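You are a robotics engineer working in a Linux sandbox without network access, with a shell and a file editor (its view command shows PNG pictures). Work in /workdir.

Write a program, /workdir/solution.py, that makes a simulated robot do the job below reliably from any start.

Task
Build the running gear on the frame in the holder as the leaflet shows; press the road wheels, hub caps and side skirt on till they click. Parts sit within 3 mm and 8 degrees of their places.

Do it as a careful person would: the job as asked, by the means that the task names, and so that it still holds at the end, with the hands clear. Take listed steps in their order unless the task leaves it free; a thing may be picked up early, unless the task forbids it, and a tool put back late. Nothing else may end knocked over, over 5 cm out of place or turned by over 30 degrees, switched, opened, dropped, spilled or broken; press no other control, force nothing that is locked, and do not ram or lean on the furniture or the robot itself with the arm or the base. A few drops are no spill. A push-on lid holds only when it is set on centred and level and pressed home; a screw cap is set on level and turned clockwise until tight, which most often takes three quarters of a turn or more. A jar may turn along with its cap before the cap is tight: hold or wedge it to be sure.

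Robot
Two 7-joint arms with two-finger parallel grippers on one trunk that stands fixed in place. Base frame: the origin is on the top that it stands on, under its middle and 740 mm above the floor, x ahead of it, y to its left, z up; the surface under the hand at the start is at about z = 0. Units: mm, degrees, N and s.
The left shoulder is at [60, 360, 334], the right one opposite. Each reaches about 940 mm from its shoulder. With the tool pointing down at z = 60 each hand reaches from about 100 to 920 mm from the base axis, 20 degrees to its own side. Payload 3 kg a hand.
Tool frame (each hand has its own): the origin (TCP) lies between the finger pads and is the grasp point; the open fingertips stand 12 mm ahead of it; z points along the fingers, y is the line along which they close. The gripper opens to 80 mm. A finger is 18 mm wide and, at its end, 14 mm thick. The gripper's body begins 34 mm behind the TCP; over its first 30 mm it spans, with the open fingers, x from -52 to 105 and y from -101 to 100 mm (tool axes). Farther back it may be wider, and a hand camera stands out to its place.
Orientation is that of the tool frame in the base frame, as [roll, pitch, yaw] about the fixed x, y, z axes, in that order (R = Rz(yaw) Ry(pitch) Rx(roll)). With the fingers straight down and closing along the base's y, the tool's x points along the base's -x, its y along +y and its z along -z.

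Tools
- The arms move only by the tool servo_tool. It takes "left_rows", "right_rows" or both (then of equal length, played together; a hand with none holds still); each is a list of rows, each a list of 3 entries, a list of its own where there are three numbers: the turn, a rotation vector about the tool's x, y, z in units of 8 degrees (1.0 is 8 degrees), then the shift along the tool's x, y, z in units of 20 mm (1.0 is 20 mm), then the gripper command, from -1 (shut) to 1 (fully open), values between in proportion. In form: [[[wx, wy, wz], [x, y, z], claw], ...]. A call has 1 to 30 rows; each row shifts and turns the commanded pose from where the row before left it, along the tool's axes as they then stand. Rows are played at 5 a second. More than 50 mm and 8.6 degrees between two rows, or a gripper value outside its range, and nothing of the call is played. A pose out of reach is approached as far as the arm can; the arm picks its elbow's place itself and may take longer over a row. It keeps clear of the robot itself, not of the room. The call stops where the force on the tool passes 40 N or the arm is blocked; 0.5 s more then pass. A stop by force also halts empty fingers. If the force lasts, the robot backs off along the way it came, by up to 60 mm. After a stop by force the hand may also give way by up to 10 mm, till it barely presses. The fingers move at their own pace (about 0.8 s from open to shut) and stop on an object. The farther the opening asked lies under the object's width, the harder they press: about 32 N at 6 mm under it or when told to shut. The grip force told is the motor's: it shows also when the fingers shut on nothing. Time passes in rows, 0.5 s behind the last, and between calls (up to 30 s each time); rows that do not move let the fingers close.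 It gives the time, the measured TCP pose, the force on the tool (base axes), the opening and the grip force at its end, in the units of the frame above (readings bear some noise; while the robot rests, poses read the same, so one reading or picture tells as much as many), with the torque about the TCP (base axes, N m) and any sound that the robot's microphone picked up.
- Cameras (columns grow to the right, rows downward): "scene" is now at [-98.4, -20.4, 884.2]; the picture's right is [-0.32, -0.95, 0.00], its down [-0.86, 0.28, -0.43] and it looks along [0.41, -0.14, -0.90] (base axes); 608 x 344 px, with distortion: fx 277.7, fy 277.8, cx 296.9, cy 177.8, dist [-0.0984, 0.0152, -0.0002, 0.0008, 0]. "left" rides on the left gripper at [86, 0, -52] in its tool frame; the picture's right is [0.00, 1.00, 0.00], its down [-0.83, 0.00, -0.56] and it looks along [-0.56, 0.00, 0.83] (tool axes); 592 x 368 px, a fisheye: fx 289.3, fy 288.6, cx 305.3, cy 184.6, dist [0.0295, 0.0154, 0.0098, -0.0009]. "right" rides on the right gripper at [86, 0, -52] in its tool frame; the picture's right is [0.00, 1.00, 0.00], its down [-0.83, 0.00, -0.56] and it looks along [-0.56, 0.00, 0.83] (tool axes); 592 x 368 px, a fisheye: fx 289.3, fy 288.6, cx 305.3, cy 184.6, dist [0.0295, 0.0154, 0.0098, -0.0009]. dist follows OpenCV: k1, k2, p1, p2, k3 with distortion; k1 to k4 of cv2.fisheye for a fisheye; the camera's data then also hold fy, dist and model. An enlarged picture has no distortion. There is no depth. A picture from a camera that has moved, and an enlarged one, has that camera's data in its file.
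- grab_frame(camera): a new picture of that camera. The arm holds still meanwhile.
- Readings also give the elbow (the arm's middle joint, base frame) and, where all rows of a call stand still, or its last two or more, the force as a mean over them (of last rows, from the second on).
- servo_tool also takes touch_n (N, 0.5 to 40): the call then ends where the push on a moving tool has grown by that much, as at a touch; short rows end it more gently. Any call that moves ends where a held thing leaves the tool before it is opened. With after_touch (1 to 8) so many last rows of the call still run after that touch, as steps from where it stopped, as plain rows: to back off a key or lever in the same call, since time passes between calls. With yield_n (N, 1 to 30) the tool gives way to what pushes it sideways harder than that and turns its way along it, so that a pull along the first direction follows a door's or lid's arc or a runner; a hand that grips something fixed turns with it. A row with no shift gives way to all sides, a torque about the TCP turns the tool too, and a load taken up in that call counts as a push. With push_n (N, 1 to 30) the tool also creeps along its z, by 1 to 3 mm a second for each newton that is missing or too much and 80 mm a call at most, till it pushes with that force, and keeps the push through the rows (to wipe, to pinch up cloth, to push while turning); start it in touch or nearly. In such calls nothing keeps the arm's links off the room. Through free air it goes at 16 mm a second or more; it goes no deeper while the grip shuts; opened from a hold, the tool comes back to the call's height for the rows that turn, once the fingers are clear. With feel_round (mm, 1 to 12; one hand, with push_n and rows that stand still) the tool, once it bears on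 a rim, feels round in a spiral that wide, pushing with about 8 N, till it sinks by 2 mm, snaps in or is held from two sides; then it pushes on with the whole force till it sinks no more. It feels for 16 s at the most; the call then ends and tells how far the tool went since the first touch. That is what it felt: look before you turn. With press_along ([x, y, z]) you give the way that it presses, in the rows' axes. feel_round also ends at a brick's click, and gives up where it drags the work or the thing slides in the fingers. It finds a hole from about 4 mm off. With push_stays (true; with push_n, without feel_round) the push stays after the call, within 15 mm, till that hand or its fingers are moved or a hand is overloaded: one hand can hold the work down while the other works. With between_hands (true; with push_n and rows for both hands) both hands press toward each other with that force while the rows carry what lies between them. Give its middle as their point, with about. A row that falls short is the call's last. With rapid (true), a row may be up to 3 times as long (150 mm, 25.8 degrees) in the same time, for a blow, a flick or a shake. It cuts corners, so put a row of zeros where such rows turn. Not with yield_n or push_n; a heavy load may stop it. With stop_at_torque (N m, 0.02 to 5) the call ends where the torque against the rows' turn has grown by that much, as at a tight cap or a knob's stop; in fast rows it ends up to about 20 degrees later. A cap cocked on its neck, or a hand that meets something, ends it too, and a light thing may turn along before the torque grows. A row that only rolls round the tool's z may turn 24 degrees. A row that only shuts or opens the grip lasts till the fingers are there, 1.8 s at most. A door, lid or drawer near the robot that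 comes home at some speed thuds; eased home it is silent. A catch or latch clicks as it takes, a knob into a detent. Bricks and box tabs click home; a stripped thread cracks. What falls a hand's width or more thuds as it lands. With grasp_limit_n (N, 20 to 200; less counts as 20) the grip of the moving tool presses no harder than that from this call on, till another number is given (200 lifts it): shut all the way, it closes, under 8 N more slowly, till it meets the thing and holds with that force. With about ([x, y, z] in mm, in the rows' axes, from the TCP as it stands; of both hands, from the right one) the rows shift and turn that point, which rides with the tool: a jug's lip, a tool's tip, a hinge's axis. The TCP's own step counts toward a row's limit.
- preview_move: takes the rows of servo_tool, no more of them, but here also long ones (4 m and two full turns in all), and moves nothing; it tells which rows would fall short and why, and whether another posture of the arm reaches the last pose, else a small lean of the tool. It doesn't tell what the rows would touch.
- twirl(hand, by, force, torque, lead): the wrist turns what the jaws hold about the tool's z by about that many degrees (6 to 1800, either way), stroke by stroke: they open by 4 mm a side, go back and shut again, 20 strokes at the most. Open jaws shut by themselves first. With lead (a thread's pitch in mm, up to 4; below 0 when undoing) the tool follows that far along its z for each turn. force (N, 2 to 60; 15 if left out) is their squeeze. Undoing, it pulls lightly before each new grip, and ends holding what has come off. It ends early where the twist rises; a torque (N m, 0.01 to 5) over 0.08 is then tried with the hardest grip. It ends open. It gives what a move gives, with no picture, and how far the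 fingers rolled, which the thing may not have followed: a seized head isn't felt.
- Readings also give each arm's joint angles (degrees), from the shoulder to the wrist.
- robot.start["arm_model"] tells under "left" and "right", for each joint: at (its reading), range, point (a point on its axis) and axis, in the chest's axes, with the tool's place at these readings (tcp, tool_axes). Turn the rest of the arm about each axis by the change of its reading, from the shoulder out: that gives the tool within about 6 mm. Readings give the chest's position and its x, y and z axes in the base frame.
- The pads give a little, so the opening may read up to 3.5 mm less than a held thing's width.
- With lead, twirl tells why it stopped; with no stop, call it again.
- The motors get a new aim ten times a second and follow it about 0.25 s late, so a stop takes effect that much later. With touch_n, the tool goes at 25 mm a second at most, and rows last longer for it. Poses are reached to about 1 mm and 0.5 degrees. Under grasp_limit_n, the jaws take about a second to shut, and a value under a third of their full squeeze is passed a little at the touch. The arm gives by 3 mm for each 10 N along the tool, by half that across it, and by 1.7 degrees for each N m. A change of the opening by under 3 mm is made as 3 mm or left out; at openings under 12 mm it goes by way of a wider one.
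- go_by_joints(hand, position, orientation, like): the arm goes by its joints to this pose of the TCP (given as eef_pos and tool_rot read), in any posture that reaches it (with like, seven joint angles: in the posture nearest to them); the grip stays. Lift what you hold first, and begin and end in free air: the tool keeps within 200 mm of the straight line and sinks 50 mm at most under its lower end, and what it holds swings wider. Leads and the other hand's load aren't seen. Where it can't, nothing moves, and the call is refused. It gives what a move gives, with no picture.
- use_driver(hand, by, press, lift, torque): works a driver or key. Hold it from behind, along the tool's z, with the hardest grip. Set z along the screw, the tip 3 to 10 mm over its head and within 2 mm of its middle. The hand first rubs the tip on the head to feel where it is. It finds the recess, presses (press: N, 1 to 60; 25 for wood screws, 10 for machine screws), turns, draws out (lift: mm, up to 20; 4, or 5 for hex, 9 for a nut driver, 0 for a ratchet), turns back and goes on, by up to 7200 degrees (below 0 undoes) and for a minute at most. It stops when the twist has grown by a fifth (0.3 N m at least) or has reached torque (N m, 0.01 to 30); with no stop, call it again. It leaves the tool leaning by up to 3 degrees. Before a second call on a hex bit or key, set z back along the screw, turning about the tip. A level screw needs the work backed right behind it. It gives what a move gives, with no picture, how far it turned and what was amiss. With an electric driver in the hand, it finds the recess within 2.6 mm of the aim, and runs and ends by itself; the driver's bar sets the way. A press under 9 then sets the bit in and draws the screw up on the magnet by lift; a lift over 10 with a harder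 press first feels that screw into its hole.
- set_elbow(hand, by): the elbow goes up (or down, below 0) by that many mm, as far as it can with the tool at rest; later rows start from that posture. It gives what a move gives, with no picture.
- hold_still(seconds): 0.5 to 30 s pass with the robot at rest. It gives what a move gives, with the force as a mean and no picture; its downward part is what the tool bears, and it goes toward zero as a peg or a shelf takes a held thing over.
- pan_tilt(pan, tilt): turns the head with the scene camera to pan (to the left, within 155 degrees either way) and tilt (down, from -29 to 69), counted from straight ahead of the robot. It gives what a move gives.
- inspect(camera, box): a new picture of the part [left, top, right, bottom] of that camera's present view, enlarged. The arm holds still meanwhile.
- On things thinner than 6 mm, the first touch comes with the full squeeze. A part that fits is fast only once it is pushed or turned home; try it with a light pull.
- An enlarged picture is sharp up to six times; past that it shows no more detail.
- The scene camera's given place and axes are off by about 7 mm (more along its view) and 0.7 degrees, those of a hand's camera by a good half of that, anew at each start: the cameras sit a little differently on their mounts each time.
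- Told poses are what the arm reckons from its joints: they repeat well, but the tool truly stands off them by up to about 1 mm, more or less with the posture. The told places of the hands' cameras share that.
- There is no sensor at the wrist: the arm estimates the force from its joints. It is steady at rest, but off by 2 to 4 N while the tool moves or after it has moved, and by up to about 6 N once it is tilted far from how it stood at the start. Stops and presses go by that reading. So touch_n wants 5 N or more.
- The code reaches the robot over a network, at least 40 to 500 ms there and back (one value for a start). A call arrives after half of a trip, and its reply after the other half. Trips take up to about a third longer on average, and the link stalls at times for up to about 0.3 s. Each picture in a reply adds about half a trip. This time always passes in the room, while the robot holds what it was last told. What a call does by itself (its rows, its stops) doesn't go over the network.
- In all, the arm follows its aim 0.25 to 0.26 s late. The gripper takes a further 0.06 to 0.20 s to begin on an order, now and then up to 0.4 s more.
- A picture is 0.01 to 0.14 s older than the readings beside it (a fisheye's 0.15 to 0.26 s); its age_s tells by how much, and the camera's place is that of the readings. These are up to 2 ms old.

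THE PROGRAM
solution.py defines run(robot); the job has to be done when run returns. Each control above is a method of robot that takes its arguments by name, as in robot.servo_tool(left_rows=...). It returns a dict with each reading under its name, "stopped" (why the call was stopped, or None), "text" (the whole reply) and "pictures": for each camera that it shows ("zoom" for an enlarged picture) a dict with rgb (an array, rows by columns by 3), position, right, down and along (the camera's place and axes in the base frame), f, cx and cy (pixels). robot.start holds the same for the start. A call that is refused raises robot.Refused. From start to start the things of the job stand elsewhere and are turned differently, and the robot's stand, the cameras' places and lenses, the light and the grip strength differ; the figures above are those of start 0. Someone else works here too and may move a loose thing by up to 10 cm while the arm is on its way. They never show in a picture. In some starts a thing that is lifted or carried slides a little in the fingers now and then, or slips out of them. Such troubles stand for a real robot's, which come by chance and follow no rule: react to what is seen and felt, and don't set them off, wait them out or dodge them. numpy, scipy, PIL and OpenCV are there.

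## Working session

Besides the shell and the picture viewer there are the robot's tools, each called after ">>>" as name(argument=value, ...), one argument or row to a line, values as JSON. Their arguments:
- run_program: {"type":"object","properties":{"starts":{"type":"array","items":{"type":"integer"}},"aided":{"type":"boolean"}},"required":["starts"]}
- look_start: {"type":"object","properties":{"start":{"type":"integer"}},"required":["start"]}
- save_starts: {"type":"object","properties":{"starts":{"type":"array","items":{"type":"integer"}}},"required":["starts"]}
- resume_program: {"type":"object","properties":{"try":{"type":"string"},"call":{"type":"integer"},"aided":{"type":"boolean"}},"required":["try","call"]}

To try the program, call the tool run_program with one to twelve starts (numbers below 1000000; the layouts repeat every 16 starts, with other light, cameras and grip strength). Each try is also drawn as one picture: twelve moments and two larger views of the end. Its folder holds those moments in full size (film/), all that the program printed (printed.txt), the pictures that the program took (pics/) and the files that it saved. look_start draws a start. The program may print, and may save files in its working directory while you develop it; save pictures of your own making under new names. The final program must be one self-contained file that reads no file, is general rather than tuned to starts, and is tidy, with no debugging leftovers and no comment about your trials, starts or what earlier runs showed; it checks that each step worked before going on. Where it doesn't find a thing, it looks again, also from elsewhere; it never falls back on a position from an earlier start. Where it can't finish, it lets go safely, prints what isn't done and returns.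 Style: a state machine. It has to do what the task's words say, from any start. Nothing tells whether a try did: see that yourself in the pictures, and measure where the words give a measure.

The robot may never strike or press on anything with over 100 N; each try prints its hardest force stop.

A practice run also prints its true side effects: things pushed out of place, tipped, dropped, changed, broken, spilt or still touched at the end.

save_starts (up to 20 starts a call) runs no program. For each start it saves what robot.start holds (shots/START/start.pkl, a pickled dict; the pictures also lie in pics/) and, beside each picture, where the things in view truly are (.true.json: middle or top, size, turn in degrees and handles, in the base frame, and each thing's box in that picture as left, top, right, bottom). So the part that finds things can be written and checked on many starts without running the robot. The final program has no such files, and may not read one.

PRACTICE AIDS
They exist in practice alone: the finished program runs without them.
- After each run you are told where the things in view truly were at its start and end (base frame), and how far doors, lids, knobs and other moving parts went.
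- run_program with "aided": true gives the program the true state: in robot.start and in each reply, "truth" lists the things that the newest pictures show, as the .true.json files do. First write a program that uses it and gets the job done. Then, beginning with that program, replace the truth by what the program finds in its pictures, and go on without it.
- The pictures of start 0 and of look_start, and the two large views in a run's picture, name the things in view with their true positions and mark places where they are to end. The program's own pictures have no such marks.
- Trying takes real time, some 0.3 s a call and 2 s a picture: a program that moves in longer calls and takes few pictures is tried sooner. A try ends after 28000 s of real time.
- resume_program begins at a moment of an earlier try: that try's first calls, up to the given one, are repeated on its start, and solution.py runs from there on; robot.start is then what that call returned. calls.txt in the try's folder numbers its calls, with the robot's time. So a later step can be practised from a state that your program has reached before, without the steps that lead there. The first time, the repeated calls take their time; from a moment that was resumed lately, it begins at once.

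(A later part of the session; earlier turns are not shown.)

```bash
cd /workdir && cat dev/src/a_geometry.py dev/src/b_vision.py
```

```text
"""Builds the running gear of a model tank on the side frame in its holder.

The order is the leaflet's: road wheels, idler and sprocket, hub caps, track, side skirt.
Units are mm, degrees and N. A pose is (x, y, z, yaw, pitch, roll) in the base frame.
A part's origin is the middle of its underside. The frame's origin lies on the table under
its middle, with y toward its front and x toward its posts.
"""
from collections import Counter
from dataclasses import dataclass, replace
from enum import Enum, auto
from functools import cache
from itertools import islice, product

import cv2
import numpy as np
from scipy.linalg import null_space
from scipy.spatial.transform import Rotation


# ------------------------------------------------------------------ geometry

def pose(x=0.0, y=0.0, z=0.0, yaw=0.0, pitch=0.0, roll=0.0):
    return np.array([x, y, z, yaw, pitch, roll], float)


def rotation(at):
    return Rotation.from_euler('ZYX', at[3:], degrees=True).as_matrix()


def wrapped(angle, period=360.0):
    return (angle + period / 2) % period - period / 2


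def pose_of(position, matrix, near_yaw):
    yaw, pitch, roll = Rotation.from_matrix(matrix).as_euler('ZYX', degrees=True)
    return pose(*position, near_yaw + wrapped(yaw - near_yaw), pitch, roll)


def to_base(at, points):
    return np.asarray(points, float) @ rotation(at).T + at[:3]


def to_local(at, points):
    return (np.asarray(points, float) - at[:3]) @ rotation(at)


def composed(first, second):
    """The base pose of what stands at `second` as seen from `first`."""
    matrix = rotation(first) @ rotation(second)
    return pose_of(to_base(first, second[:3]), matrix, first[3] + second[3])


def inverted(at):
    return pose_of(to_local(at, np.zeros(3)), rotation(at).T, -at[3])


def at_height(at, z):
    return pose(at[0], at[1], z, *at[3:])


def apart(first, second):
    return float(np.hypot(first[0] - second[0], first[1] - second[1]))


# A contour is an array of rows (x, y, nx, ny): points with their outward normals.

def circle(radius, centre=(0, 0), count=48, between=(0, 360)):
    angles = np.radians(between[0] + (np.arange(count) + 0.5) / count * (between[1] - between[0]))
    normals = np.column_stack([np.cos(angles), np.sin(angles)])
    return np.hstack([centre + radius * normals, normals])


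def segment(start, end, spacing):
    """A straight side; its outside lies to the right of the way from start to end."""
    start, way = np.asarray(start, float), np.subtract(end, start)
    length = np.hypot(*way)
    count = max(2, round(length / spacing))
    points = start + (np.arange(count)[:, None] + 0.5) / count * way
    return np.hstack([points, np.tile([way[1] / length, -way[0] / length], (count, 1))])


def rectangle(half_x, half_y, spacing):
    corners = [(half_x, -half_y), (half_x, half_y), (-half_x, half_y), (-half_x, -half_y)]
    return np.vstack([segment(corners[i - 1], corners[i], spacing) for i in range(4)])


def belt(pulleys, spacing):
    """The taut loop round circles (x, y, radius) that are listed anticlockwise."""
    headings = []
    for (x0, y0, r0), (x1, y1, r1) in zip(pulleys, pulleys[1:] + pulleys[:1]):
        spread = np.arccos((r0 - r1) / np.hypot(x1 - x0, y1 - y0))
        headings.append(np.arctan2(y1 - y0, x1 - x0) - spread)
    pieces = []
    for i, (x, y, radius) in enumerate(pulleys):
        wrap = (headings[i] - headings[i - 1]) % (2 * np.pi)
        between = np.degrees([headings[i - 1], headings[i - 1] + wrap])
        pieces.append(circle(radius, (x, y), max(1, round(2 * wrap * radius / spacing)), between))
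        normal = np.array([np.cos(headings[i]), np.sin(headings[i])])
        x1, y1, r1 = pulleys[(i + 1) % len(pulleys)]
        pieces.append(segment((x, y) + radius * normal, (x1, y1) + r1 * normal, spacing))
    return np.vstack(pieces)


def hollow(contour):
    return contour * [1, 1, -1, -1]


def grown(contour, by):
    return np.hstack([contour[:, :2] + by * contour[:, 2:], contour[:, 2:]])


def raised(contour, z):
    return np.column_stack([contour[:, :2], np.broadcast_to(z, len(contour))])


# ------------------------------------------------------------------ pictures

# Shades are pairs (log R/G, log B/G): a middle and a width, with the plate balanced to PLATE_SHADE.
PLATE_SHADE = np.array([0.05, -0.15])
SHADES = {
    'tan': ((0.06, -0.24), 0.10),
    'olive': ((-0.19, -0.29), 0.14),
    'steel': ((-0.03, 0.05), 0.14),
    'blue': ((-0.40, 0.62), 0.25),
    'red': ((0.55, 0.10), (0.25, 0.8)),
}
DEEPEST_SHADE = (0.55, 0.62)


class View:
    """A picture with its camera, corrected by that camera's mount error and colour cast."""

    def __init__(self, picture, mount=np.zeros(6), cast=np.zeros(2)):
        self.picture, self.cast, self.channels = picture, cast, {}
        self.colour = cv2.GaussianBlur(picture['rgb'].astype(np.float32), (0, 0), 0.6)
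        self.size = np.array(self.colour.shape[1::-1])
        self.focal = np.array([picture['f'], picture.get('fy', picture['f'])])
        self.centre = np.array([picture['cx'], picture['cy']])
        self.remount(mount)

    def remount(self, mount):
        axes = np.array([self.picture[name] for name in ('right', 'down', 'along')], float)
        self.origin = self.picture['position'] + mount[:3] @ axes
        self.axes = rotation(mount) @ axes

    def project(self, points):
        """Pixels of base points; those behind the lens land far outside the picture."""
        x, y, z = np.moveaxis((points - self.origin) @ self.axes.T, -1, 0)
        lens = self.picture.get('dist')
        if self.picture.get('model') == 'fisheye':
            radius = np.hypot(x, y) + 1e-9
            angle = np.minimum(np.arctan2(radius, z), 1.5)
            gain = angle * np.polyval([*lens[::-1], 1], angle ** 2) / radius
            u, v = x * gain, y * gain
        else:
            u, v = x / np.maximum(z, 1e-3), y / np.maximum(z, 1e-3)
            if lens is not None:
                k1, k2, p1, p2, k3 = lens
                square = np.minimum(u * u + v * v, 3.0)
                gain = np.polyval([k3, k2, k1, 1], square)
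                u, v = (u * gain + 2 * p1 * u * v + p2 * (square + 2 * u * u),
                        v * gain + 2 * p2 * u * v + p1 * (square + 2 * v * v))
        return np.stack([u, v], -1) * self.focal + self.centre

    def shows(self, pixels, margin=4):
        return ((pixels > margin) & (pixels < self.size - 1 - margin)).all(-1)

    def shade(self):
        logs = np.log(cv2.GaussianBlur(self.colour, (0, 0), 0.8) + 6)
        return logs[..., [0, 2]] - logs[..., [1]] - self.cast.astype(np.float32)

    def channel(self, name):
        """An image that drops by about 1 where one leaves a region of that name.

        The one named 'any' has three layers, and changes by about 1 at any clear edge.
        """
        if name not in self.channels:
            if name in SHADES:
                middle, width = SHADES[name]
                offset = (np.minimum(self.shade(), DEEPEST_SHADE) - middle) / width
                image = np.exp(-0.5 * (offset ** 2).sum(-1))
            elif name == 'any':
                image = np.log(self.colour + 6) / 0.5
            else:
                image = np.log(self.colour.mean(-1) + 6) / (0.35 if name == 'light' else -0.35)
            self.channels[name] = image.astype(np.float32)
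        return self.channels[name]

    @staticmethod
    def sample(image, pixels):
        pixels = np.clip(pixels, -1e4, 1e4).astype(np.float32)
        return cv2.remap(image, pixels, None, cv2.INTER_LINEAR, borderMode=cv2.BORDER_REPLICATE)

    def plan(self, name, area, z, step):
        """A channel as seen from straight above over area (x0, x1, y0, y1) at height z."""
        x, y = np.meshgrid(np.arange(*area[:2], step), np.arange(*area[2:], step), indexing='ij')
        pixels = self.project(np.stack([x, y, np.full(x.shape, z)], -1))
        return self.sample(self.channel(name), pixels), self.shows(pixels), np.stack([x, y], -1)


class Change:
    """What a fixed camera's views show now and didn't show earlier, but for some known balls."""

    def __init__(self, views, earlier_views, balls):
        self.pairs, self.balls, self.origin = list(zip(views, earlier_views)), balls, views[0].origin

    def plan(self, name, area, z, step):
        total, count = 0, 0
        for now, earlier in self.pairs:
            image, shown, places = now.plan(name, area, z, step)
            total, count = total + shown * (image - earlier.plan(name, area, z, step)[0]), count + shown
        for middle, radius in self.balls:
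            total[np.linalg.norm(places - along_ray(self, middle, z)[:2], axis=-1) < radius] = 0
        return np.maximum(total / np.maximum(count, 1), 0).astype(np.float32), count > 0, places


def along_ray(view, point, z):
    """The point at the height z that the view shows in the same place."""
    return point + (point - view.origin) * (z - point[2]) / (point[2] - view.origin[2])


@dataclass
class Edge:
    """A level contour of a part, swept along a convex profile of (outward, height) corners.

    It shows from above, or from below if it faces down. A crease lies between a top and a wall,
    and shows only where the wall faces the eye. The slack is how true it is to the real part.
    """
    channel: str
    contour: np.ndarray
    profile: tuple
    is_crease: bool = False
    facing: int = 1
    slack: float = 0.12

    def seen_from(self, eye):
        """The points that show, in the part's frame, with the ways along the edge and outward."""
        out, z = np.array(self.profile, float).T
        toward = ((eye[:2] - self.contour[:, :2]) * self.contour[:, 2:]).sum(1)
        corner = np.argmax((out - toward[:, None]) / np.maximum(eye[2] - z, 1), axis=1)
        shown = (toward > 0.2 * eye[2]) | (not self.is_crease)
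        shown &= self.facing * (eye[2] - z[0]) > 0.2 * np.linalg.norm(eye)
        points = raised(grown(self.contour, out[corner, None]), z[corner])[shown]
        outward = raised(self.contour[shown, 2:], 0.0)
        return points, np.cross(outward, [0, 0, 1]), outward


class Silhouette(Edge):
    """The outline of a convex body, from whichever side it is seen."""

    def seen_from(self, eye):
        corners = np.vstack([raised(grown(self.contour, out), z) for out, z in self.profile])
        ahead = (corners - eye).mean(0, keepdims=True)
        spots = (corners - eye) @ null_space(ahead) / ((corners - eye) @ ahead.T)
        ring = cv2.convexHull(spots.astype(np.float32), returnPoints=False)[:, 0]
        ring = np.append(ring, ring[0])
        run = np.cumsum(np.linalg.norm(spots[ring] - spots[np.roll(ring, 1)], axis=1))
        marks = np.linspace(0, run[-1], len(self.contour), endpoint=False)
        points = np.column_stack([np.interp(marks, run, values) for values in corners[ring].T])
        return points, np.roll(points, 1, 0) - np.roll(points, -1, 0), points - corners.mean(0)


class Tracing:
    """Where a picture shows one edge of a part that is taken to stand at a given pose."""

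    def __init__(self, view, edge, at):
        points, along, outward = edge.seen_from(to_local(at, view.origin))
        shown = view.shows(view.project(to_base(at, points)))
        self.view, self.edge, self.points = view, edge, points[shown]
        along, outward = (view.project(to_base(at, self.points + 0.1 * way[shown])) - self.pixels(at)
                          for way in (along, outward))
        self.along = along / np.linalg.norm(along, axis=1, keepdims=True)
        normals = self.along[:, ::-1] * [1, -1]
        self.normals = normals * np.sign((normals * outward).sum(1, keepdims=True))
        self.scale = view.focal[0] / np.linalg.norm(to_base(at, self.points) - view.origin, axis=1)

    def pixels(self, at):
        return self.view.project(to_base(at, self.points))

    def contrast(self, pixels, span):
        """How much the channel drops across the edge at each of the pixels, from 0 to 1."""
        image, step = self.view.channel(self.edge.channel), (self.normals * span[:, None])[:, None]
        drop = self.view.sample(image, pixels - step) - self.view.sample(image, pixels + step)
        return np.clip(np.linalg.norm(drop, axis=-1) if image.ndim == 3 else drop, 0, 1)

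    def follow(self, at, reach):
        """Finds the sharpest fitting edge within reach (mm) of each point."""
        start, limit = self.pixels(at), np.maximum(reach * self.scale, 1.6)
        offsets = np.arange(-np.ceil(limit.max()) - 1.5, np.ceil(limit.max()) + 1.6, 0.5)
        line = start[:, None] + offsets[:, None] * self.normals[:, None]
        colours = sum(self.view.sample(self.view.colour, line + side * self.along[:, None])
                      for side in (-1, 0, 1))
        slope = np.linalg.norm(colours[:, 2:] - colours[:, :-2], axis=-1)
        before, here, after = slope[:, :-2], slope[:, 1:-1], slope[:, 2:]
        offsets, line = offsets[2:-2], line[:, 2:-2]
        contrast = self.contrast(line, np.clip(0.3 * self.scale, 1.7, 3.0))
        nearness = np.clip(1.5 - np.abs(offsets) / limit[:, None], 0, 1)
        worth = (here >= before) & (here > after) & (nearness > 0.5)
        worth = worth * contrast * nearness * np.sqrt(here)
        best = np.arange(len(start)), worth.argmax(1)
        bend = np.minimum(before - 2 * here + after, -1e-6)[best]
        offset = offsets[best[1]] + 0.25 * np.clip((before - after)[best] / bend, -1, 1)
        self.targets = start + offset[:, None] * self.normals
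        self.trust = (worth[best] > 0) * np.clip(4 * contrast[best] - 0.6, 0, 1)
        return self

    def misfit(self, at):
        """The distance of each point from its edge, in units of the expected error."""
        miss = ((self.pixels(at) - self.targets) * self.normals).sum(1)
        return miss / np.hypot(0.35, self.edge.slack * self.scale)


def tracings(view, edges, at):
    every = (Tracing(view, edge, at) for edge in edges)
    return [tracing for tracing in every if len(tracing.points)]


def best_shift(view, edges, at, span):
    """The pose within span (mm) of `at`, at its height and turn, where the edges fit best."""
    ticks, step = np.linspace(-span, span, 21, retstep=True)
    shifts = np.stack(np.meshgrid(ticks, ticks, [0.0]), -1).reshape(-1, 3)
    score = -1e-3 * np.linalg.norm(shifts, axis=1)
    for tracing in tracings(view, edges, at):
        pixels = view.project(to_base(at, tracing.points)[:, None] + shifts)
        score += tracing.contrast(pixels, np.maximum(0.7 * step * tracing.scale, 1.5)).sum(0)
    return at + pose(*shifts[np.argmax(score)])


def adjust(views, edges, prior, spread, span, reaches, arrange=lambda values: values):
    """Fits values, which `arrange` turns into a pose, so that the edges meet the pictures.

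    Each picture is first searched within span (mm); then the edges are followed within each
    of the reaches in turn. Values with a spread of 0 stay at their prior. Returns the values,
    the share of the points in view that lie on an edge, and the share that is in view.
    """
    values, free = np.array(prior, float), np.flatnonzero(spread)
    weight = 1 / np.square(np.asarray(spread, float)[free])
    for reach in reaches:
        at, traced = arrange(values), []
        for view in views:
            start = best_shift(view, edges, at, span) if span else at
            traced += [tracing.follow(start, reach) for tracing in tracings(view, edges, start)]
        if not traced:
            return values, 0.0, 0.0

        def misfits(trial):
            trial_at = arrange(trial)
            return np.concatenate([tracing.misfit(trial_at) for tracing in traced])

        misfit, trust = misfits(values), np.concatenate([tracing.trust for tracing in traced])
        nudges = 0.01 * np.eye(len(values))[free]
        slopes = np.column_stack([(misfits(values + nudge) - misfit) / 0.01 for nudge in nudges])
        change = np.zeros(len(free))
        for tolerance in np.geomspace(5 * (reach + span), 2.5, 8):
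            say = trust / (1 + ((misfit + slopes @ change) / tolerance) ** 2) ** 2
            weighted = slopes.T * say * min(1, 30 / len(say))
            pull = weighted @ misfit + weight * (values - prior)[free]
            change = -np.linalg.solve(weighted @ slopes + np.diag(weight), pull)
        values[free] += change
        span = 0
    arrange(values)
    support = np.mean(trust * (np.abs(misfit + slopes @ change) < 2.5))
    return values, support, len(trust) / len(views) / sum(len(edge.contour) for edge in edges)
```

```bash
cd /workdir && cat dev/src/c_parts.py dev/src/d_arm.py
```

```text
# ------------------------------------------------------------------ the kit

WHEEL_PINS = [(-11, y) for y in (-100, -60, -20, 20, 60, 100)]
IDLER_PIN, SPROCKET_PIN = (1, 139), (1, -139)
POSTS = [(29, 85), (29, -85)]
SKIRT_HOLES = [(9, 85), (9, -85)]
MAT_TOP, TRAY_FLOOR, PLATE_TOP = 2.0, 6.0, 13.0
WHEEL_PIN_TOP, END_PIN_TOP, POST_TOP = 26.2, 37.2, 42.0


@dataclass(eq=False)
class Kind:
    """The shape and looks of a thing.

    Its stencil names a channel and the distances from the outline at which that channel is
    high and at which it is low. Its turns are the yaws that the stencil can't tell apart.
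    It counts as seen where the share `least` of its edges in view is found. Its rough edges
    are of use only once its pose is nearly known.
    """
    name: str
    outline: np.ndarray
    height: float
    stencil: tuple
    edges: list
    turns: tuple = (0,)
    least: float = 0.72
    rough_edges: tuple = ()

    def __post_init__(self):
        self.width, self.length = np.ptp(self.outline[:, :2], axis=0)
        self.is_round = self.length < 1.1 * self.width

    def in_full(self):
        return replace(self, edges=[*self.edges, *self.rough_edges])

    def rise(self, tilt):
        """How far the thing stands above and below its middle when it is tilted."""
        return np.abs([np.sin(np.radians(tilt)), np.cos(np.radians(tilt))]) @ (self.width, self.height) / 2


@dataclass(eq=False)
class Part:
    """A loose part. One that has fallen is turned from its pose by the tilt, about y at its middle."""
    kind: Kind
    at: np.ndarray
    tilt: float = 0.0
    is_examined: bool = False

    def top(self):
        return self.at[2] + self.kind.height / 2 + self.kind.rise(self.tilt)


def flat(channel, contour, z):
    return Edge(channel, contour, ((0, z),))


def faces(channel, contour, *heights, slack=0.25):
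    """A contour on a part's top, on its underside, or on both."""
    return [Edge(channel, contour, ((0, z),), facing=1 if z else -1, slack=slack) for z in heights]


def swing_arm(pin):
    """The light arm that is moulded on the frame beside a road wheel's pin."""
    corners = [(8.5, -2.45, 0), (18.9, -2.45, 0), (18.9, 2.45, 0), (8.5, 2.45, 0)]
    corners = to_base(pose(*pin, yaw=40.3), corners)[:, :2]
    return np.vstack([segment(corners[i], corners[i + 1], 2) for i in range(3)])


def tooth(yaw):
    corners = [(12.1, -1.7, 0), (13.8, -1.4, 0), (13.8, 1.4, 0), (12.1, 1.7, 0)]
    corners = to_base(pose(yaw=yaw), corners)[:, :2]
    return np.vstack([segment(corners[i], corners[i + 1], 2) for i in range(3)])


def track_loop(thickness, spacing):
    """The track's inner face, or the loop that lies that thickness outside it."""
    pulleys = [(7, -139, 15), (7, 139, 15), (-5, 100, 17), (-5, -100, 17)]
    return belt([(x, y, radius + thickness) for x, y, radius in pulleys], spacing)


PLATE = rectangle(36.9, 164.8, 8)
FRAME = Kind('frame', PLATE, PLATE_TOP, ('tan', (-25, -15, -6), (5, 10, 18)), [
    flat('light', PLATE, PLATE_TOP),
    flat('light', np.vstack([swing_arm(pin) for pin in WHEEL_PINS]), 13.6),
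    flat('light', np.vstack([circle(1.8, pin, 6) for pin in WHEEL_PINS]), WHEEL_PIN_TOP),
], turns=(0, 180))

WHEEL = Kind('road wheel', circle(16), 16, ('light', (-12, -9, -6), (-1.5,)), [
    flat('light', circle(13.0), 16),
])

IDLER_SIDE = ((-1.2, 16), (0, 14.8), (0, 0.4), (-0.4, 0))
IDLER = Kind('idler', circle(14), 16, ('olive', (-8, -5, -2), (10, 14)), [
    Edge('dark', circle(14), IDLER_SIDE),
    flat('light', hollow(circle(3.25, count=24)), 16),
], rough_edges=(Edge('olive', circle(14), IDLER_SIDE),))

SPROCKET = Kind('sprocket', circle(14), 16, ('steel', (-7, -4), (10, 14)), [
    flat('light', hollow(circle(4.9, count=36)), 16),
    flat('light', np.vstack([tooth(yaw) for yaw in range(0, 360, 30)]), 15.6),
], turns=(-10, -5, 0, 5, 10, 15))

CAP_SIDE = ((-7, 11), (-3.5, 10.6), (0, 9.15), (0, 0))
CAP = Kind('hub cap', circle(7.5), 11, ('red', (-5, -2), (9,)), [Edge('red', circle(7.5), CAP_SIDE)])

TRACK = Kind('track', track_loop(4.5, 6), 18, ('dark', (-2.5,), (-20, 14)), [
    Edge('dark', hollow(track_loop(0, 4)), ((0, 18), (0, 0))),
    Edge('light', hollow(track_loop(0, 6)), ((0, 18),), is_crease=True),
], turns=(0, 180), least=0.6, rough_edges=(Edge('dark', track_loop(4.3, 3), ((0, 17), (0, 1))),))

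SKIRT = Kind('side skirt', rectangle(17, 118, 5), 9, ('tan', (-3, -8), (7, 12)), [
    flat('light', rectangle(17, 118, 5), 9),
    flat('light', np.vstack([hollow(circle(3.75, hole, 20)) for hole in SKIRT_HOLES]), 9),
], turns=(0, 180))

TRAY = Kind('tray', rectangle(85, 135, 4), 11, ('blue', (-3, -9), (3, 9)), [
    Edge('blue', rectangle(85, 135, 10), ((0, 11), (0, 4))),
], least=0.45)

# The leaflet is known by the foot of its face, which leans back.
LEAFLET_LEAN, LEAFLET_TOP = 0.53, 265
LEAFLET = Kind('leaflet', rectangle(30, 210, 10), 0, ('steel', (-2, -6, -12), (4, 8, 14)), [
    flat('steel', segment((-26, 200), (-26, -200), 8), 0),
])

# How the parts look when they may lie any way up. The last edges tell their two faces apart.
FALLEN = {
    WHEEL: replace(WHEEL, stencil=('dark', (-14, -10, -6), (8, 12)), edges=[
        Silhouette('dark', circle(16), ((-0.8, 16), (0, 15), (0, 1), (-0.8, 0)), slack=0.3),
        *faces('light', circle(13, count=32), 16, 0), *faces('any', circle(3.2, count=16), 0)]),
    IDLER: replace(IDLER, edges=[
        Silhouette('any', circle(14), IDLER_SIDE, slack=0.3),
        *faces('any', circle(3.25, count=16), 16, 0), *faces('any', circle(10.7, count=16), 16)]),
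    SPROCKET: replace(SPROCKET, edges=[
        Silhouette('any', circle(13.3), ((0, 16), (0, 0)), slack=0.45),
        *faces('any', circle(4.9, count=32), 16, 0),
        *faces('light', hollow(circle(5.55, count=40)), 0, slack=0.08)]),
    CAP: replace(CAP, edges=[
        Silhouette('red', circle(7.5), CAP_SIDE, slack=0.3), *faces('any', circle(2.8, count=16), 0)]),
    TRACK: replace(TRACK, edges=[replace(edge, slack=0.4) for edge in TRACK.in_full().edges]),
    SKIRT: replace(SKIRT, stencil=('tan', (-6, -12), (7, 12)), least=0.86, edges=[
        Silhouette('any', SKIRT.outline, ((0, 9), (0, 0)), slack=0.3),
        *faces('light', SKIRT.edges[1].contour, 9, 0)]),
}


# ------------------------------------------------------------------ finding things

def likely_places(view, kind, area, floor, count):
    """The best few poses of the kind's stencil within the area, taken to lie on that floor."""
    step = 1.5 if kind.is_round else 3.0
    channel, highs, lows = kind.stencil
    image, shown, places = view.plan(channel, area, floor + kind.height, step)
    if not shown.any():
        return []
    image = cv2.GaussianBlur(np.where(shown, image, np.median(image[shown])), (0, 0), 0.7)
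    half = int((np.hypot(kind.width, kind.length) / 2 + 1.5 * max(lows)) / step) + 2
    yaws = [0] if kind.is_round else range(-90, 270 if kind is TRACK else 90, 3)
    scores = []
    for yaw in yaws:
        kernel = np.zeros((2 * half + 1, 2 * half + 1), np.float32)
        for distances, sign in ((highs, 1), (lows, -1)):
            points = np.vstack([raised(grown(kind.outline, by), 0) for by in distances])
            cells = np.rint(to_base(pose(yaw=yaw), points)[:, :2] / step).astype(int) + half
            np.add.at(kernel, tuple(cells.T), sign / len(cells))
        scores.append(cv2.filter2D(image, -1, kernel, borderType=cv2.BORDER_REPLICATE))
    score, turn, found = np.max(scores, 0), np.argmax(scores, 0), []
    while len(found) < count and score.max() > 0.15:
        cell = np.unravel_index(score.argmax(), score.shape)
        found.append(pose(*places[cell], floor, yaws[turn[cell]]))
        score[np.linalg.norm(places - places[cell], axis=-1) < 0.8 * kind.width] = 0
    return found


def lowered(view, kind, at, floor):
    """The pose on that floor at which the thing's top shows where it does at `at`."""
    x, y, _ = along_ray(view, at[:3] + (0, 0, kind.height), floor + kind.height)
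    return pose(x, y, floor, *at[3:])


def fit_thing(view, kind, guess, spread, span, turns=None, arrange=lambda values: values):
    """The best of the fits that begin at the guess, turned each way that it may lie."""
    reaches = (2, 1, 0.5, 0.3) if kind.is_round else (5, 3, 1.5, 0.8, 0.5)
    spread = np.multiply(spread, [1, 1, 1, len(kind.turns) > 1 or not kind.is_round, 1, 1])
    fits = [adjust([view], kind.edges, guess + pose(yaw=turn), spread, span, reaches, arrange)
            for turn in turns or kind.turns]
    return max(fits, key=lambda fit: fit[1])


def find(views, kind, area, floor_at, count):
    """Poses of the things of a kind that lie in the area, the best seen first."""
    found, spread = [], (20, 20, 0.2 if kind.is_round else 0, 6, 0, 0)
    for view in views:
        for place in likely_places(view, kind, area, MAT_TOP, count):
            guess = lowered(view, kind, place, floor_at(place))
            at, support, in_view = fit_thing(view, kind, guess, spread, 5 if kind.is_round else 12)
            if support > kind.least and in_view > 0.4:
                found.append((support + 0.2 * in_view, at))
    kept = []
    for _, at in sorted(found, key=lambda fit: -fit[0]):
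        if all(apart(at, other) > 0.7 * kind.length for other in kept):
            kept.append(at)
    return kept


def find_fallen(views, kind, place, head):
    """The part that views from several sides show where the head saw a change, or None.

    It may lie any way up, and on top of other things. A long part's faces aren't told apart.
    """
    def arrange(values):
        middle = pose(z=kind.height / 2)
        return composed(composed(values * (1, 1, 1, 1, 0, 1), middle + pose(pitch=values[4])), -middle)

    def fit(guess, span):
        spread = 20, 20, 15, 30, 30, 0 if kind.is_round else 10
        return adjust(views, FALLEN[kind].edges, guess, spread, span, (6, 4, 3, 2, 1, 0.6), arrange)

    def worth(fit):
        (_, _, z, _, tilt, roll), support, in_view = fit
        lowest = z + kind.height / 2 - kind.rise(tilt) - kind.length / 2 * abs(np.sin(np.radians(roll)))
        return (support - 0.4) * in_view - max(0, place[2] - 3 - lowest) / 200

    turns = (0, 45, 90, 135) if kind.is_round else (0, 180)
    tilts = range(-170, 180, 45) if kind.is_round else [0] if kind is TRACK else range(-80, 81, 40)
    heights, spans = ([5], [25]) if kind.is_round else ([0, 12, 24, 36], [25, 8])
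    found = max((fit(lowered(head, kind, place, place[2] + z) + pose(yaw=turn, pitch=tilt), span)
                 for turn, tilt, z, span in product(turns, tilts, heights, spans)), key=worth)
    nudges = [sign * nudge for nudge in np.diag([4, 8, 6, 2, 12, 4]) for sign in (1, -1)]
    for nudge in [] if kind.is_round else 2 * nudges:
        found = max(found, fit(found[0] + nudge, 0), key=worth)
    if kind.is_round:
        found = max(found, fit(found[0] + pose(pitch=180), 0), key=worth)
    values, support, in_view = found
    if support < FALLEN[kind].least - 0.1 or in_view < 0.25:
        return None
    at, tilt = values * (1, 1, 1, 1, 0, 1), wrapped(values[4])
    if abs(tilt) > 90 and not kind.is_round:
        at, tilt = at * (1, 1, 1, 1, 0, -1) + pose(yaw=180), -wrapped(tilt + 180)
    if abs(wrapped(tilt, 180)) < 8:
        at[3], tilt = 0 if kind.is_round else at[3], 180.0 * (abs(tilt) > 90)
    return Part(kind, at, tilt, is_examined=True)


def shows_print(view, at):
    """Tells whether a skirt at that pose shows its camouflage; its underside is plain."""
    pixels = view.project(to_base(at, list(product(range(-11, 3), range(-70, 70), [SKIRT.height]))))
    redness = view.sample(view.shade(), pixels[None, view.shows(pixels)])[0, :, 0]
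    return np.ptp(np.percentile(redness, (3, 97))) > 0.12


def colour_cast(view, frame):
    """The camera's colour cast, as the frame's plate shows it."""
    pixels = view.project(to_base(frame, raised(grown(PLATE, -12), PLATE_TOP)))
    shades = view.sample(view.shade(), pixels[None, view.shows(pixels)])[0]
    return view.cast + np.median(shades, 0) - PLATE_SHADE


def calibrate(pictures, frame, frame_spread, mount_spread):
    """Fits the frame's pose and the camera's mount error to pictures of the bare frame."""
    views = [View(picture) for picture in pictures]

    def arrange(values):
        for view in views:
            view.remount(values[6:])
        return values[:6]

    prior, spread = np.r_[frame, np.zeros(6)], np.r_[frame_spread, mount_spread]
    fits = [adjust(views, FRAME.edges, prior, spread, span, (5, 4, 3, 2, 1, 0.5, 0.5), arrange)
            for span in (0, 6, 10, 15, 25)]
    values, support, _ = max(fits, key=lambda fit: fit[1])
    arrange(values)
    cast = np.mean([colour_cast(view, values[:6]) for view in views], 0)
    return values[:6], values[6:], cast, support


# ------------------------------------------------------------------ the arms

TOOL_DOWN = np.diag([-1.0, 1.0, -1.0])
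FINGERTIP = 12.0
GIVE = 0.33  # mm that the arm yields along the tool for each N

# Where the wrist moves freely: its distance from its own base, and the least from the other's.
WRIST = (0, 0, 207)
EASY_REACH, BERTH = (300, 788), 178


class Arm:
    """One arm. In its hand's frame z is up, the fingers close along y, and the camera is at -x."""

    def __init__(self, robot, name):
        self.robot, self.name = robot, name
        self.side = 1 if name == 'left' else -1
        shoulder = robot.start['arm_model'][name]['point'][0]
        self.base = np.add(robot.start['chest position'], shoulder)[:2]
        self.aim = pose()
        self.read(robot.start)
        self.aim, self.first_at, self.opening = self.at.copy(), self.at, min(self.gap, 80.0)
        self.mount, self.cast, self.frame = np.zeros(6), np.zeros(2), None
        self.easy_yaw, self.is_parked, self.clicks = -90 * self.side, False, 0
        self.rest_pose = pose(400, 380 * self.side, 450, self.easy_yaw)

    def winding(self, at):
        """How far the hand is turned inward from pointing away from the arm's base."""
        azimuth = np.degrees(np.arctan2(at[1] - self.base[1], at[0] - self.base[0]))
        return wrapped(self.side * (azimuth - at[3]) - 45) + 45, azimuth

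    def unwound(self, at):
        """The same pose, with the yaw that the wrist gets to without passing its stop."""
        winding, azimuth = self.winding(at)
        return pose(*at[:3], azimuth - self.side * winding, *at[4:])

    def may_take(self, at):
        """The wrist may not lean far out to the arm's own side: the elbow would follow, to the wall."""
        winding, azimuth = self.winding(at)
        outward = self.side * to_local(pose(*at[:3], azimuth), to_base(at, WRIST))[1]
        return self.strain(at) < 35 and -112 < winding < 204 and outward < 75

    def strain(self, at):
        """How far the hand's pose takes the wrist out of its easy reach."""
        wrist = to_base(at, WRIST)
        own, other = apart(wrist, self.base), apart(wrist, self.base * (1, -1))
        return max(0, EASY_REACH[0] - own, own - EASY_REACH[1], BERTH - other)

    def read(self, reply):
        tool = Rotation.from_euler('xyz', reply[self.name + '_tool_rot'], degrees=True)
        self.at = pose_of(reply[self.name + '_eef_pos'], tool.as_matrix() @ TOOL_DOWN, self.aim[3])
        self.gap, self.was_stopped = reply[self.name + '_finger_gap'], bool(reply.get('stopped'))
        self.is_twisted = abs(reply[self.name + '_joint angles'][2]) > 50

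    def rows(self, stops, pace, swing):
        """Rows that lead from the present aim through the stops in straight lines."""
        rows, here = [], self.aim
        for stop in stops:
            way = stop - here
            count = max(1, np.linalg.norm(way[:3]) / pace, np.linalg.norm(way[3:]) / swing)
            for step in np.linspace(here, stop, int(np.ceil(count)) + 1)[1:]:
                axes = rotation(here) @ TOOL_DOWN
                turn = Rotation.from_matrix(axes.T @ rotation(step) @ TOOL_DOWN)
                rows.append([(turn.as_rotvec(degrees=True) / 8).tolist(),
                             ((step - here)[:3] @ axes / 20).tolist(), self.opening / 40 - 1])
                here = step
        return rows

    def play(self, rows, **options):
        for first in range(0, len(rows), 30):
            reply = self.robot.servo_tool(**{self.name + '_rows': rows[first:first + 30]}, **options)
            self.clicks += 'snap' in str(reply.get('heard'))
            if reply['stopped']:
                break
        return reply

    def go(self, *stops, pace=45.0, swing=8.0, rest=1, **options):
        """Moves through the stops, and tells whether the hand got to the last."""
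        moving = np.ptp([self.aim, *stops], axis=0) > 1e-6
        reply = self.play(self.rows([*stops] + [stops[-1]] * rest, pace, swing), **options)
        self.aim = stops[-1].copy()
        self.read(reply)
        astray = np.abs(self.at - self.aim) > (3, 3, 6, 1, 1, 1)
        if reply['stopped']:
            astray |= moving
        self.aim[astray] = self.at[astray]
        return not (reply['stopped'] or astray.any())

    def swing_to(self, goal):
        """Goes to a pose in free air by the joints, into the posture with the elbow on top."""
        winding, azimuth = self.winding(goal)
        tool = Rotation.from_matrix(rotation(goal) @ TOOL_DOWN).as_euler('xyz', degrees=True)
        try:
            reply = self.robot.go_by_joints(
                hand=self.name, position=goal[:3].tolist(), orientation=tool.tolist(),
                like=[-self.side * azimuth, 0, 0, 140, 0, 45, -winding])
        except self.robot.Refused:
            return False
        self.aim = self.unwound(goal)
        self.read(reply)
        if reply['stopped']:
            self.aim = self.at.copy()
        return not reply['stopped']

    def rise_to(self, z, **options):
        return self.go(at_height(self.aim, z), **options)

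    def touch_down(self, z, force=7.0, pace=3.0):
        """Goes down to z or until it touches something, and tells whether it did touch."""
        self.rise_to(z, pace=pace, rest=0, touch_n=force)
        return self.was_stopped

    def touches_twice(self, z, **options):
        """As touch_down, but the joints' friction is not taken for a touch, as it doesn't come again."""
        return self.touch_down(z, **options) and (self.at[2] < z + 2.5 or self.touch_down(z, **options))

    def settle(self, goal, tolerance):
        """Steers the hand to where it reads the goal; its joints stick by about a millimetre."""
        for _ in range(5):
            miss = goal - self.at
            if (np.abs(miss) <= tolerance).all():
                break
            self.go(self.aim + miss * (np.abs(miss) > np.divide(tolerance, 2)))

    def press(self, force, *stops, rest=8, **options):
        """Pushes down with a force, through any stops, and then takes the push off again."""
        end = stops[-1] if stops else self.aim
        reply = self.play(self.rows([*stops] + [end] * rest, 4.0, 1.0), push_n=force, **options)
        self.aim = end.copy()
        self.read(reply)
        if self.was_stopped:
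            self.aim = self.at.copy()
        else:
            self.aim[2] = self.at[2] - GIVE * max(0.0, reply[self.name + '_force'][2])
            self.rise_to(self.at[2], pace=3.0, rest=0)

    def grip(self, opening):
        self.opening = opening
        self.read(self.play(self.rows([self.aim], 1.0, 1.0)))

    def reaches(self, *stops):
        rows = self.rows(stops, 200.0, 45.0)
        return 'every row is in reach' in self.robot.preview_move(**{self.name + '_rows': rows})['text']

    def picture(self):
        return self.robot.grab_frame(camera=self.name)['pictures'][self.name]

    def view(self):
        return View(self.picture(), self.mount, self.cast)

    def close_view(self, point=(0, 0, 0), size=(180, 130)):
        """An enlarged view round a point in the hand's frame."""
        wide = View(self.robot.start['pictures'][self.name], self.mount)
        middle = wide.project(to_base(self.first_at, point))
        corner = np.clip(middle - np.divide(size, 2) + (0, 5), 0, wide.size - size).astype(int)
        picture = self.robot.inspect(camera=self.name, box=[*corner.tolist(), *(corner + size).tolist()])
        return View(picture['pictures']['zoom'], self.mount, self.cast)
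```

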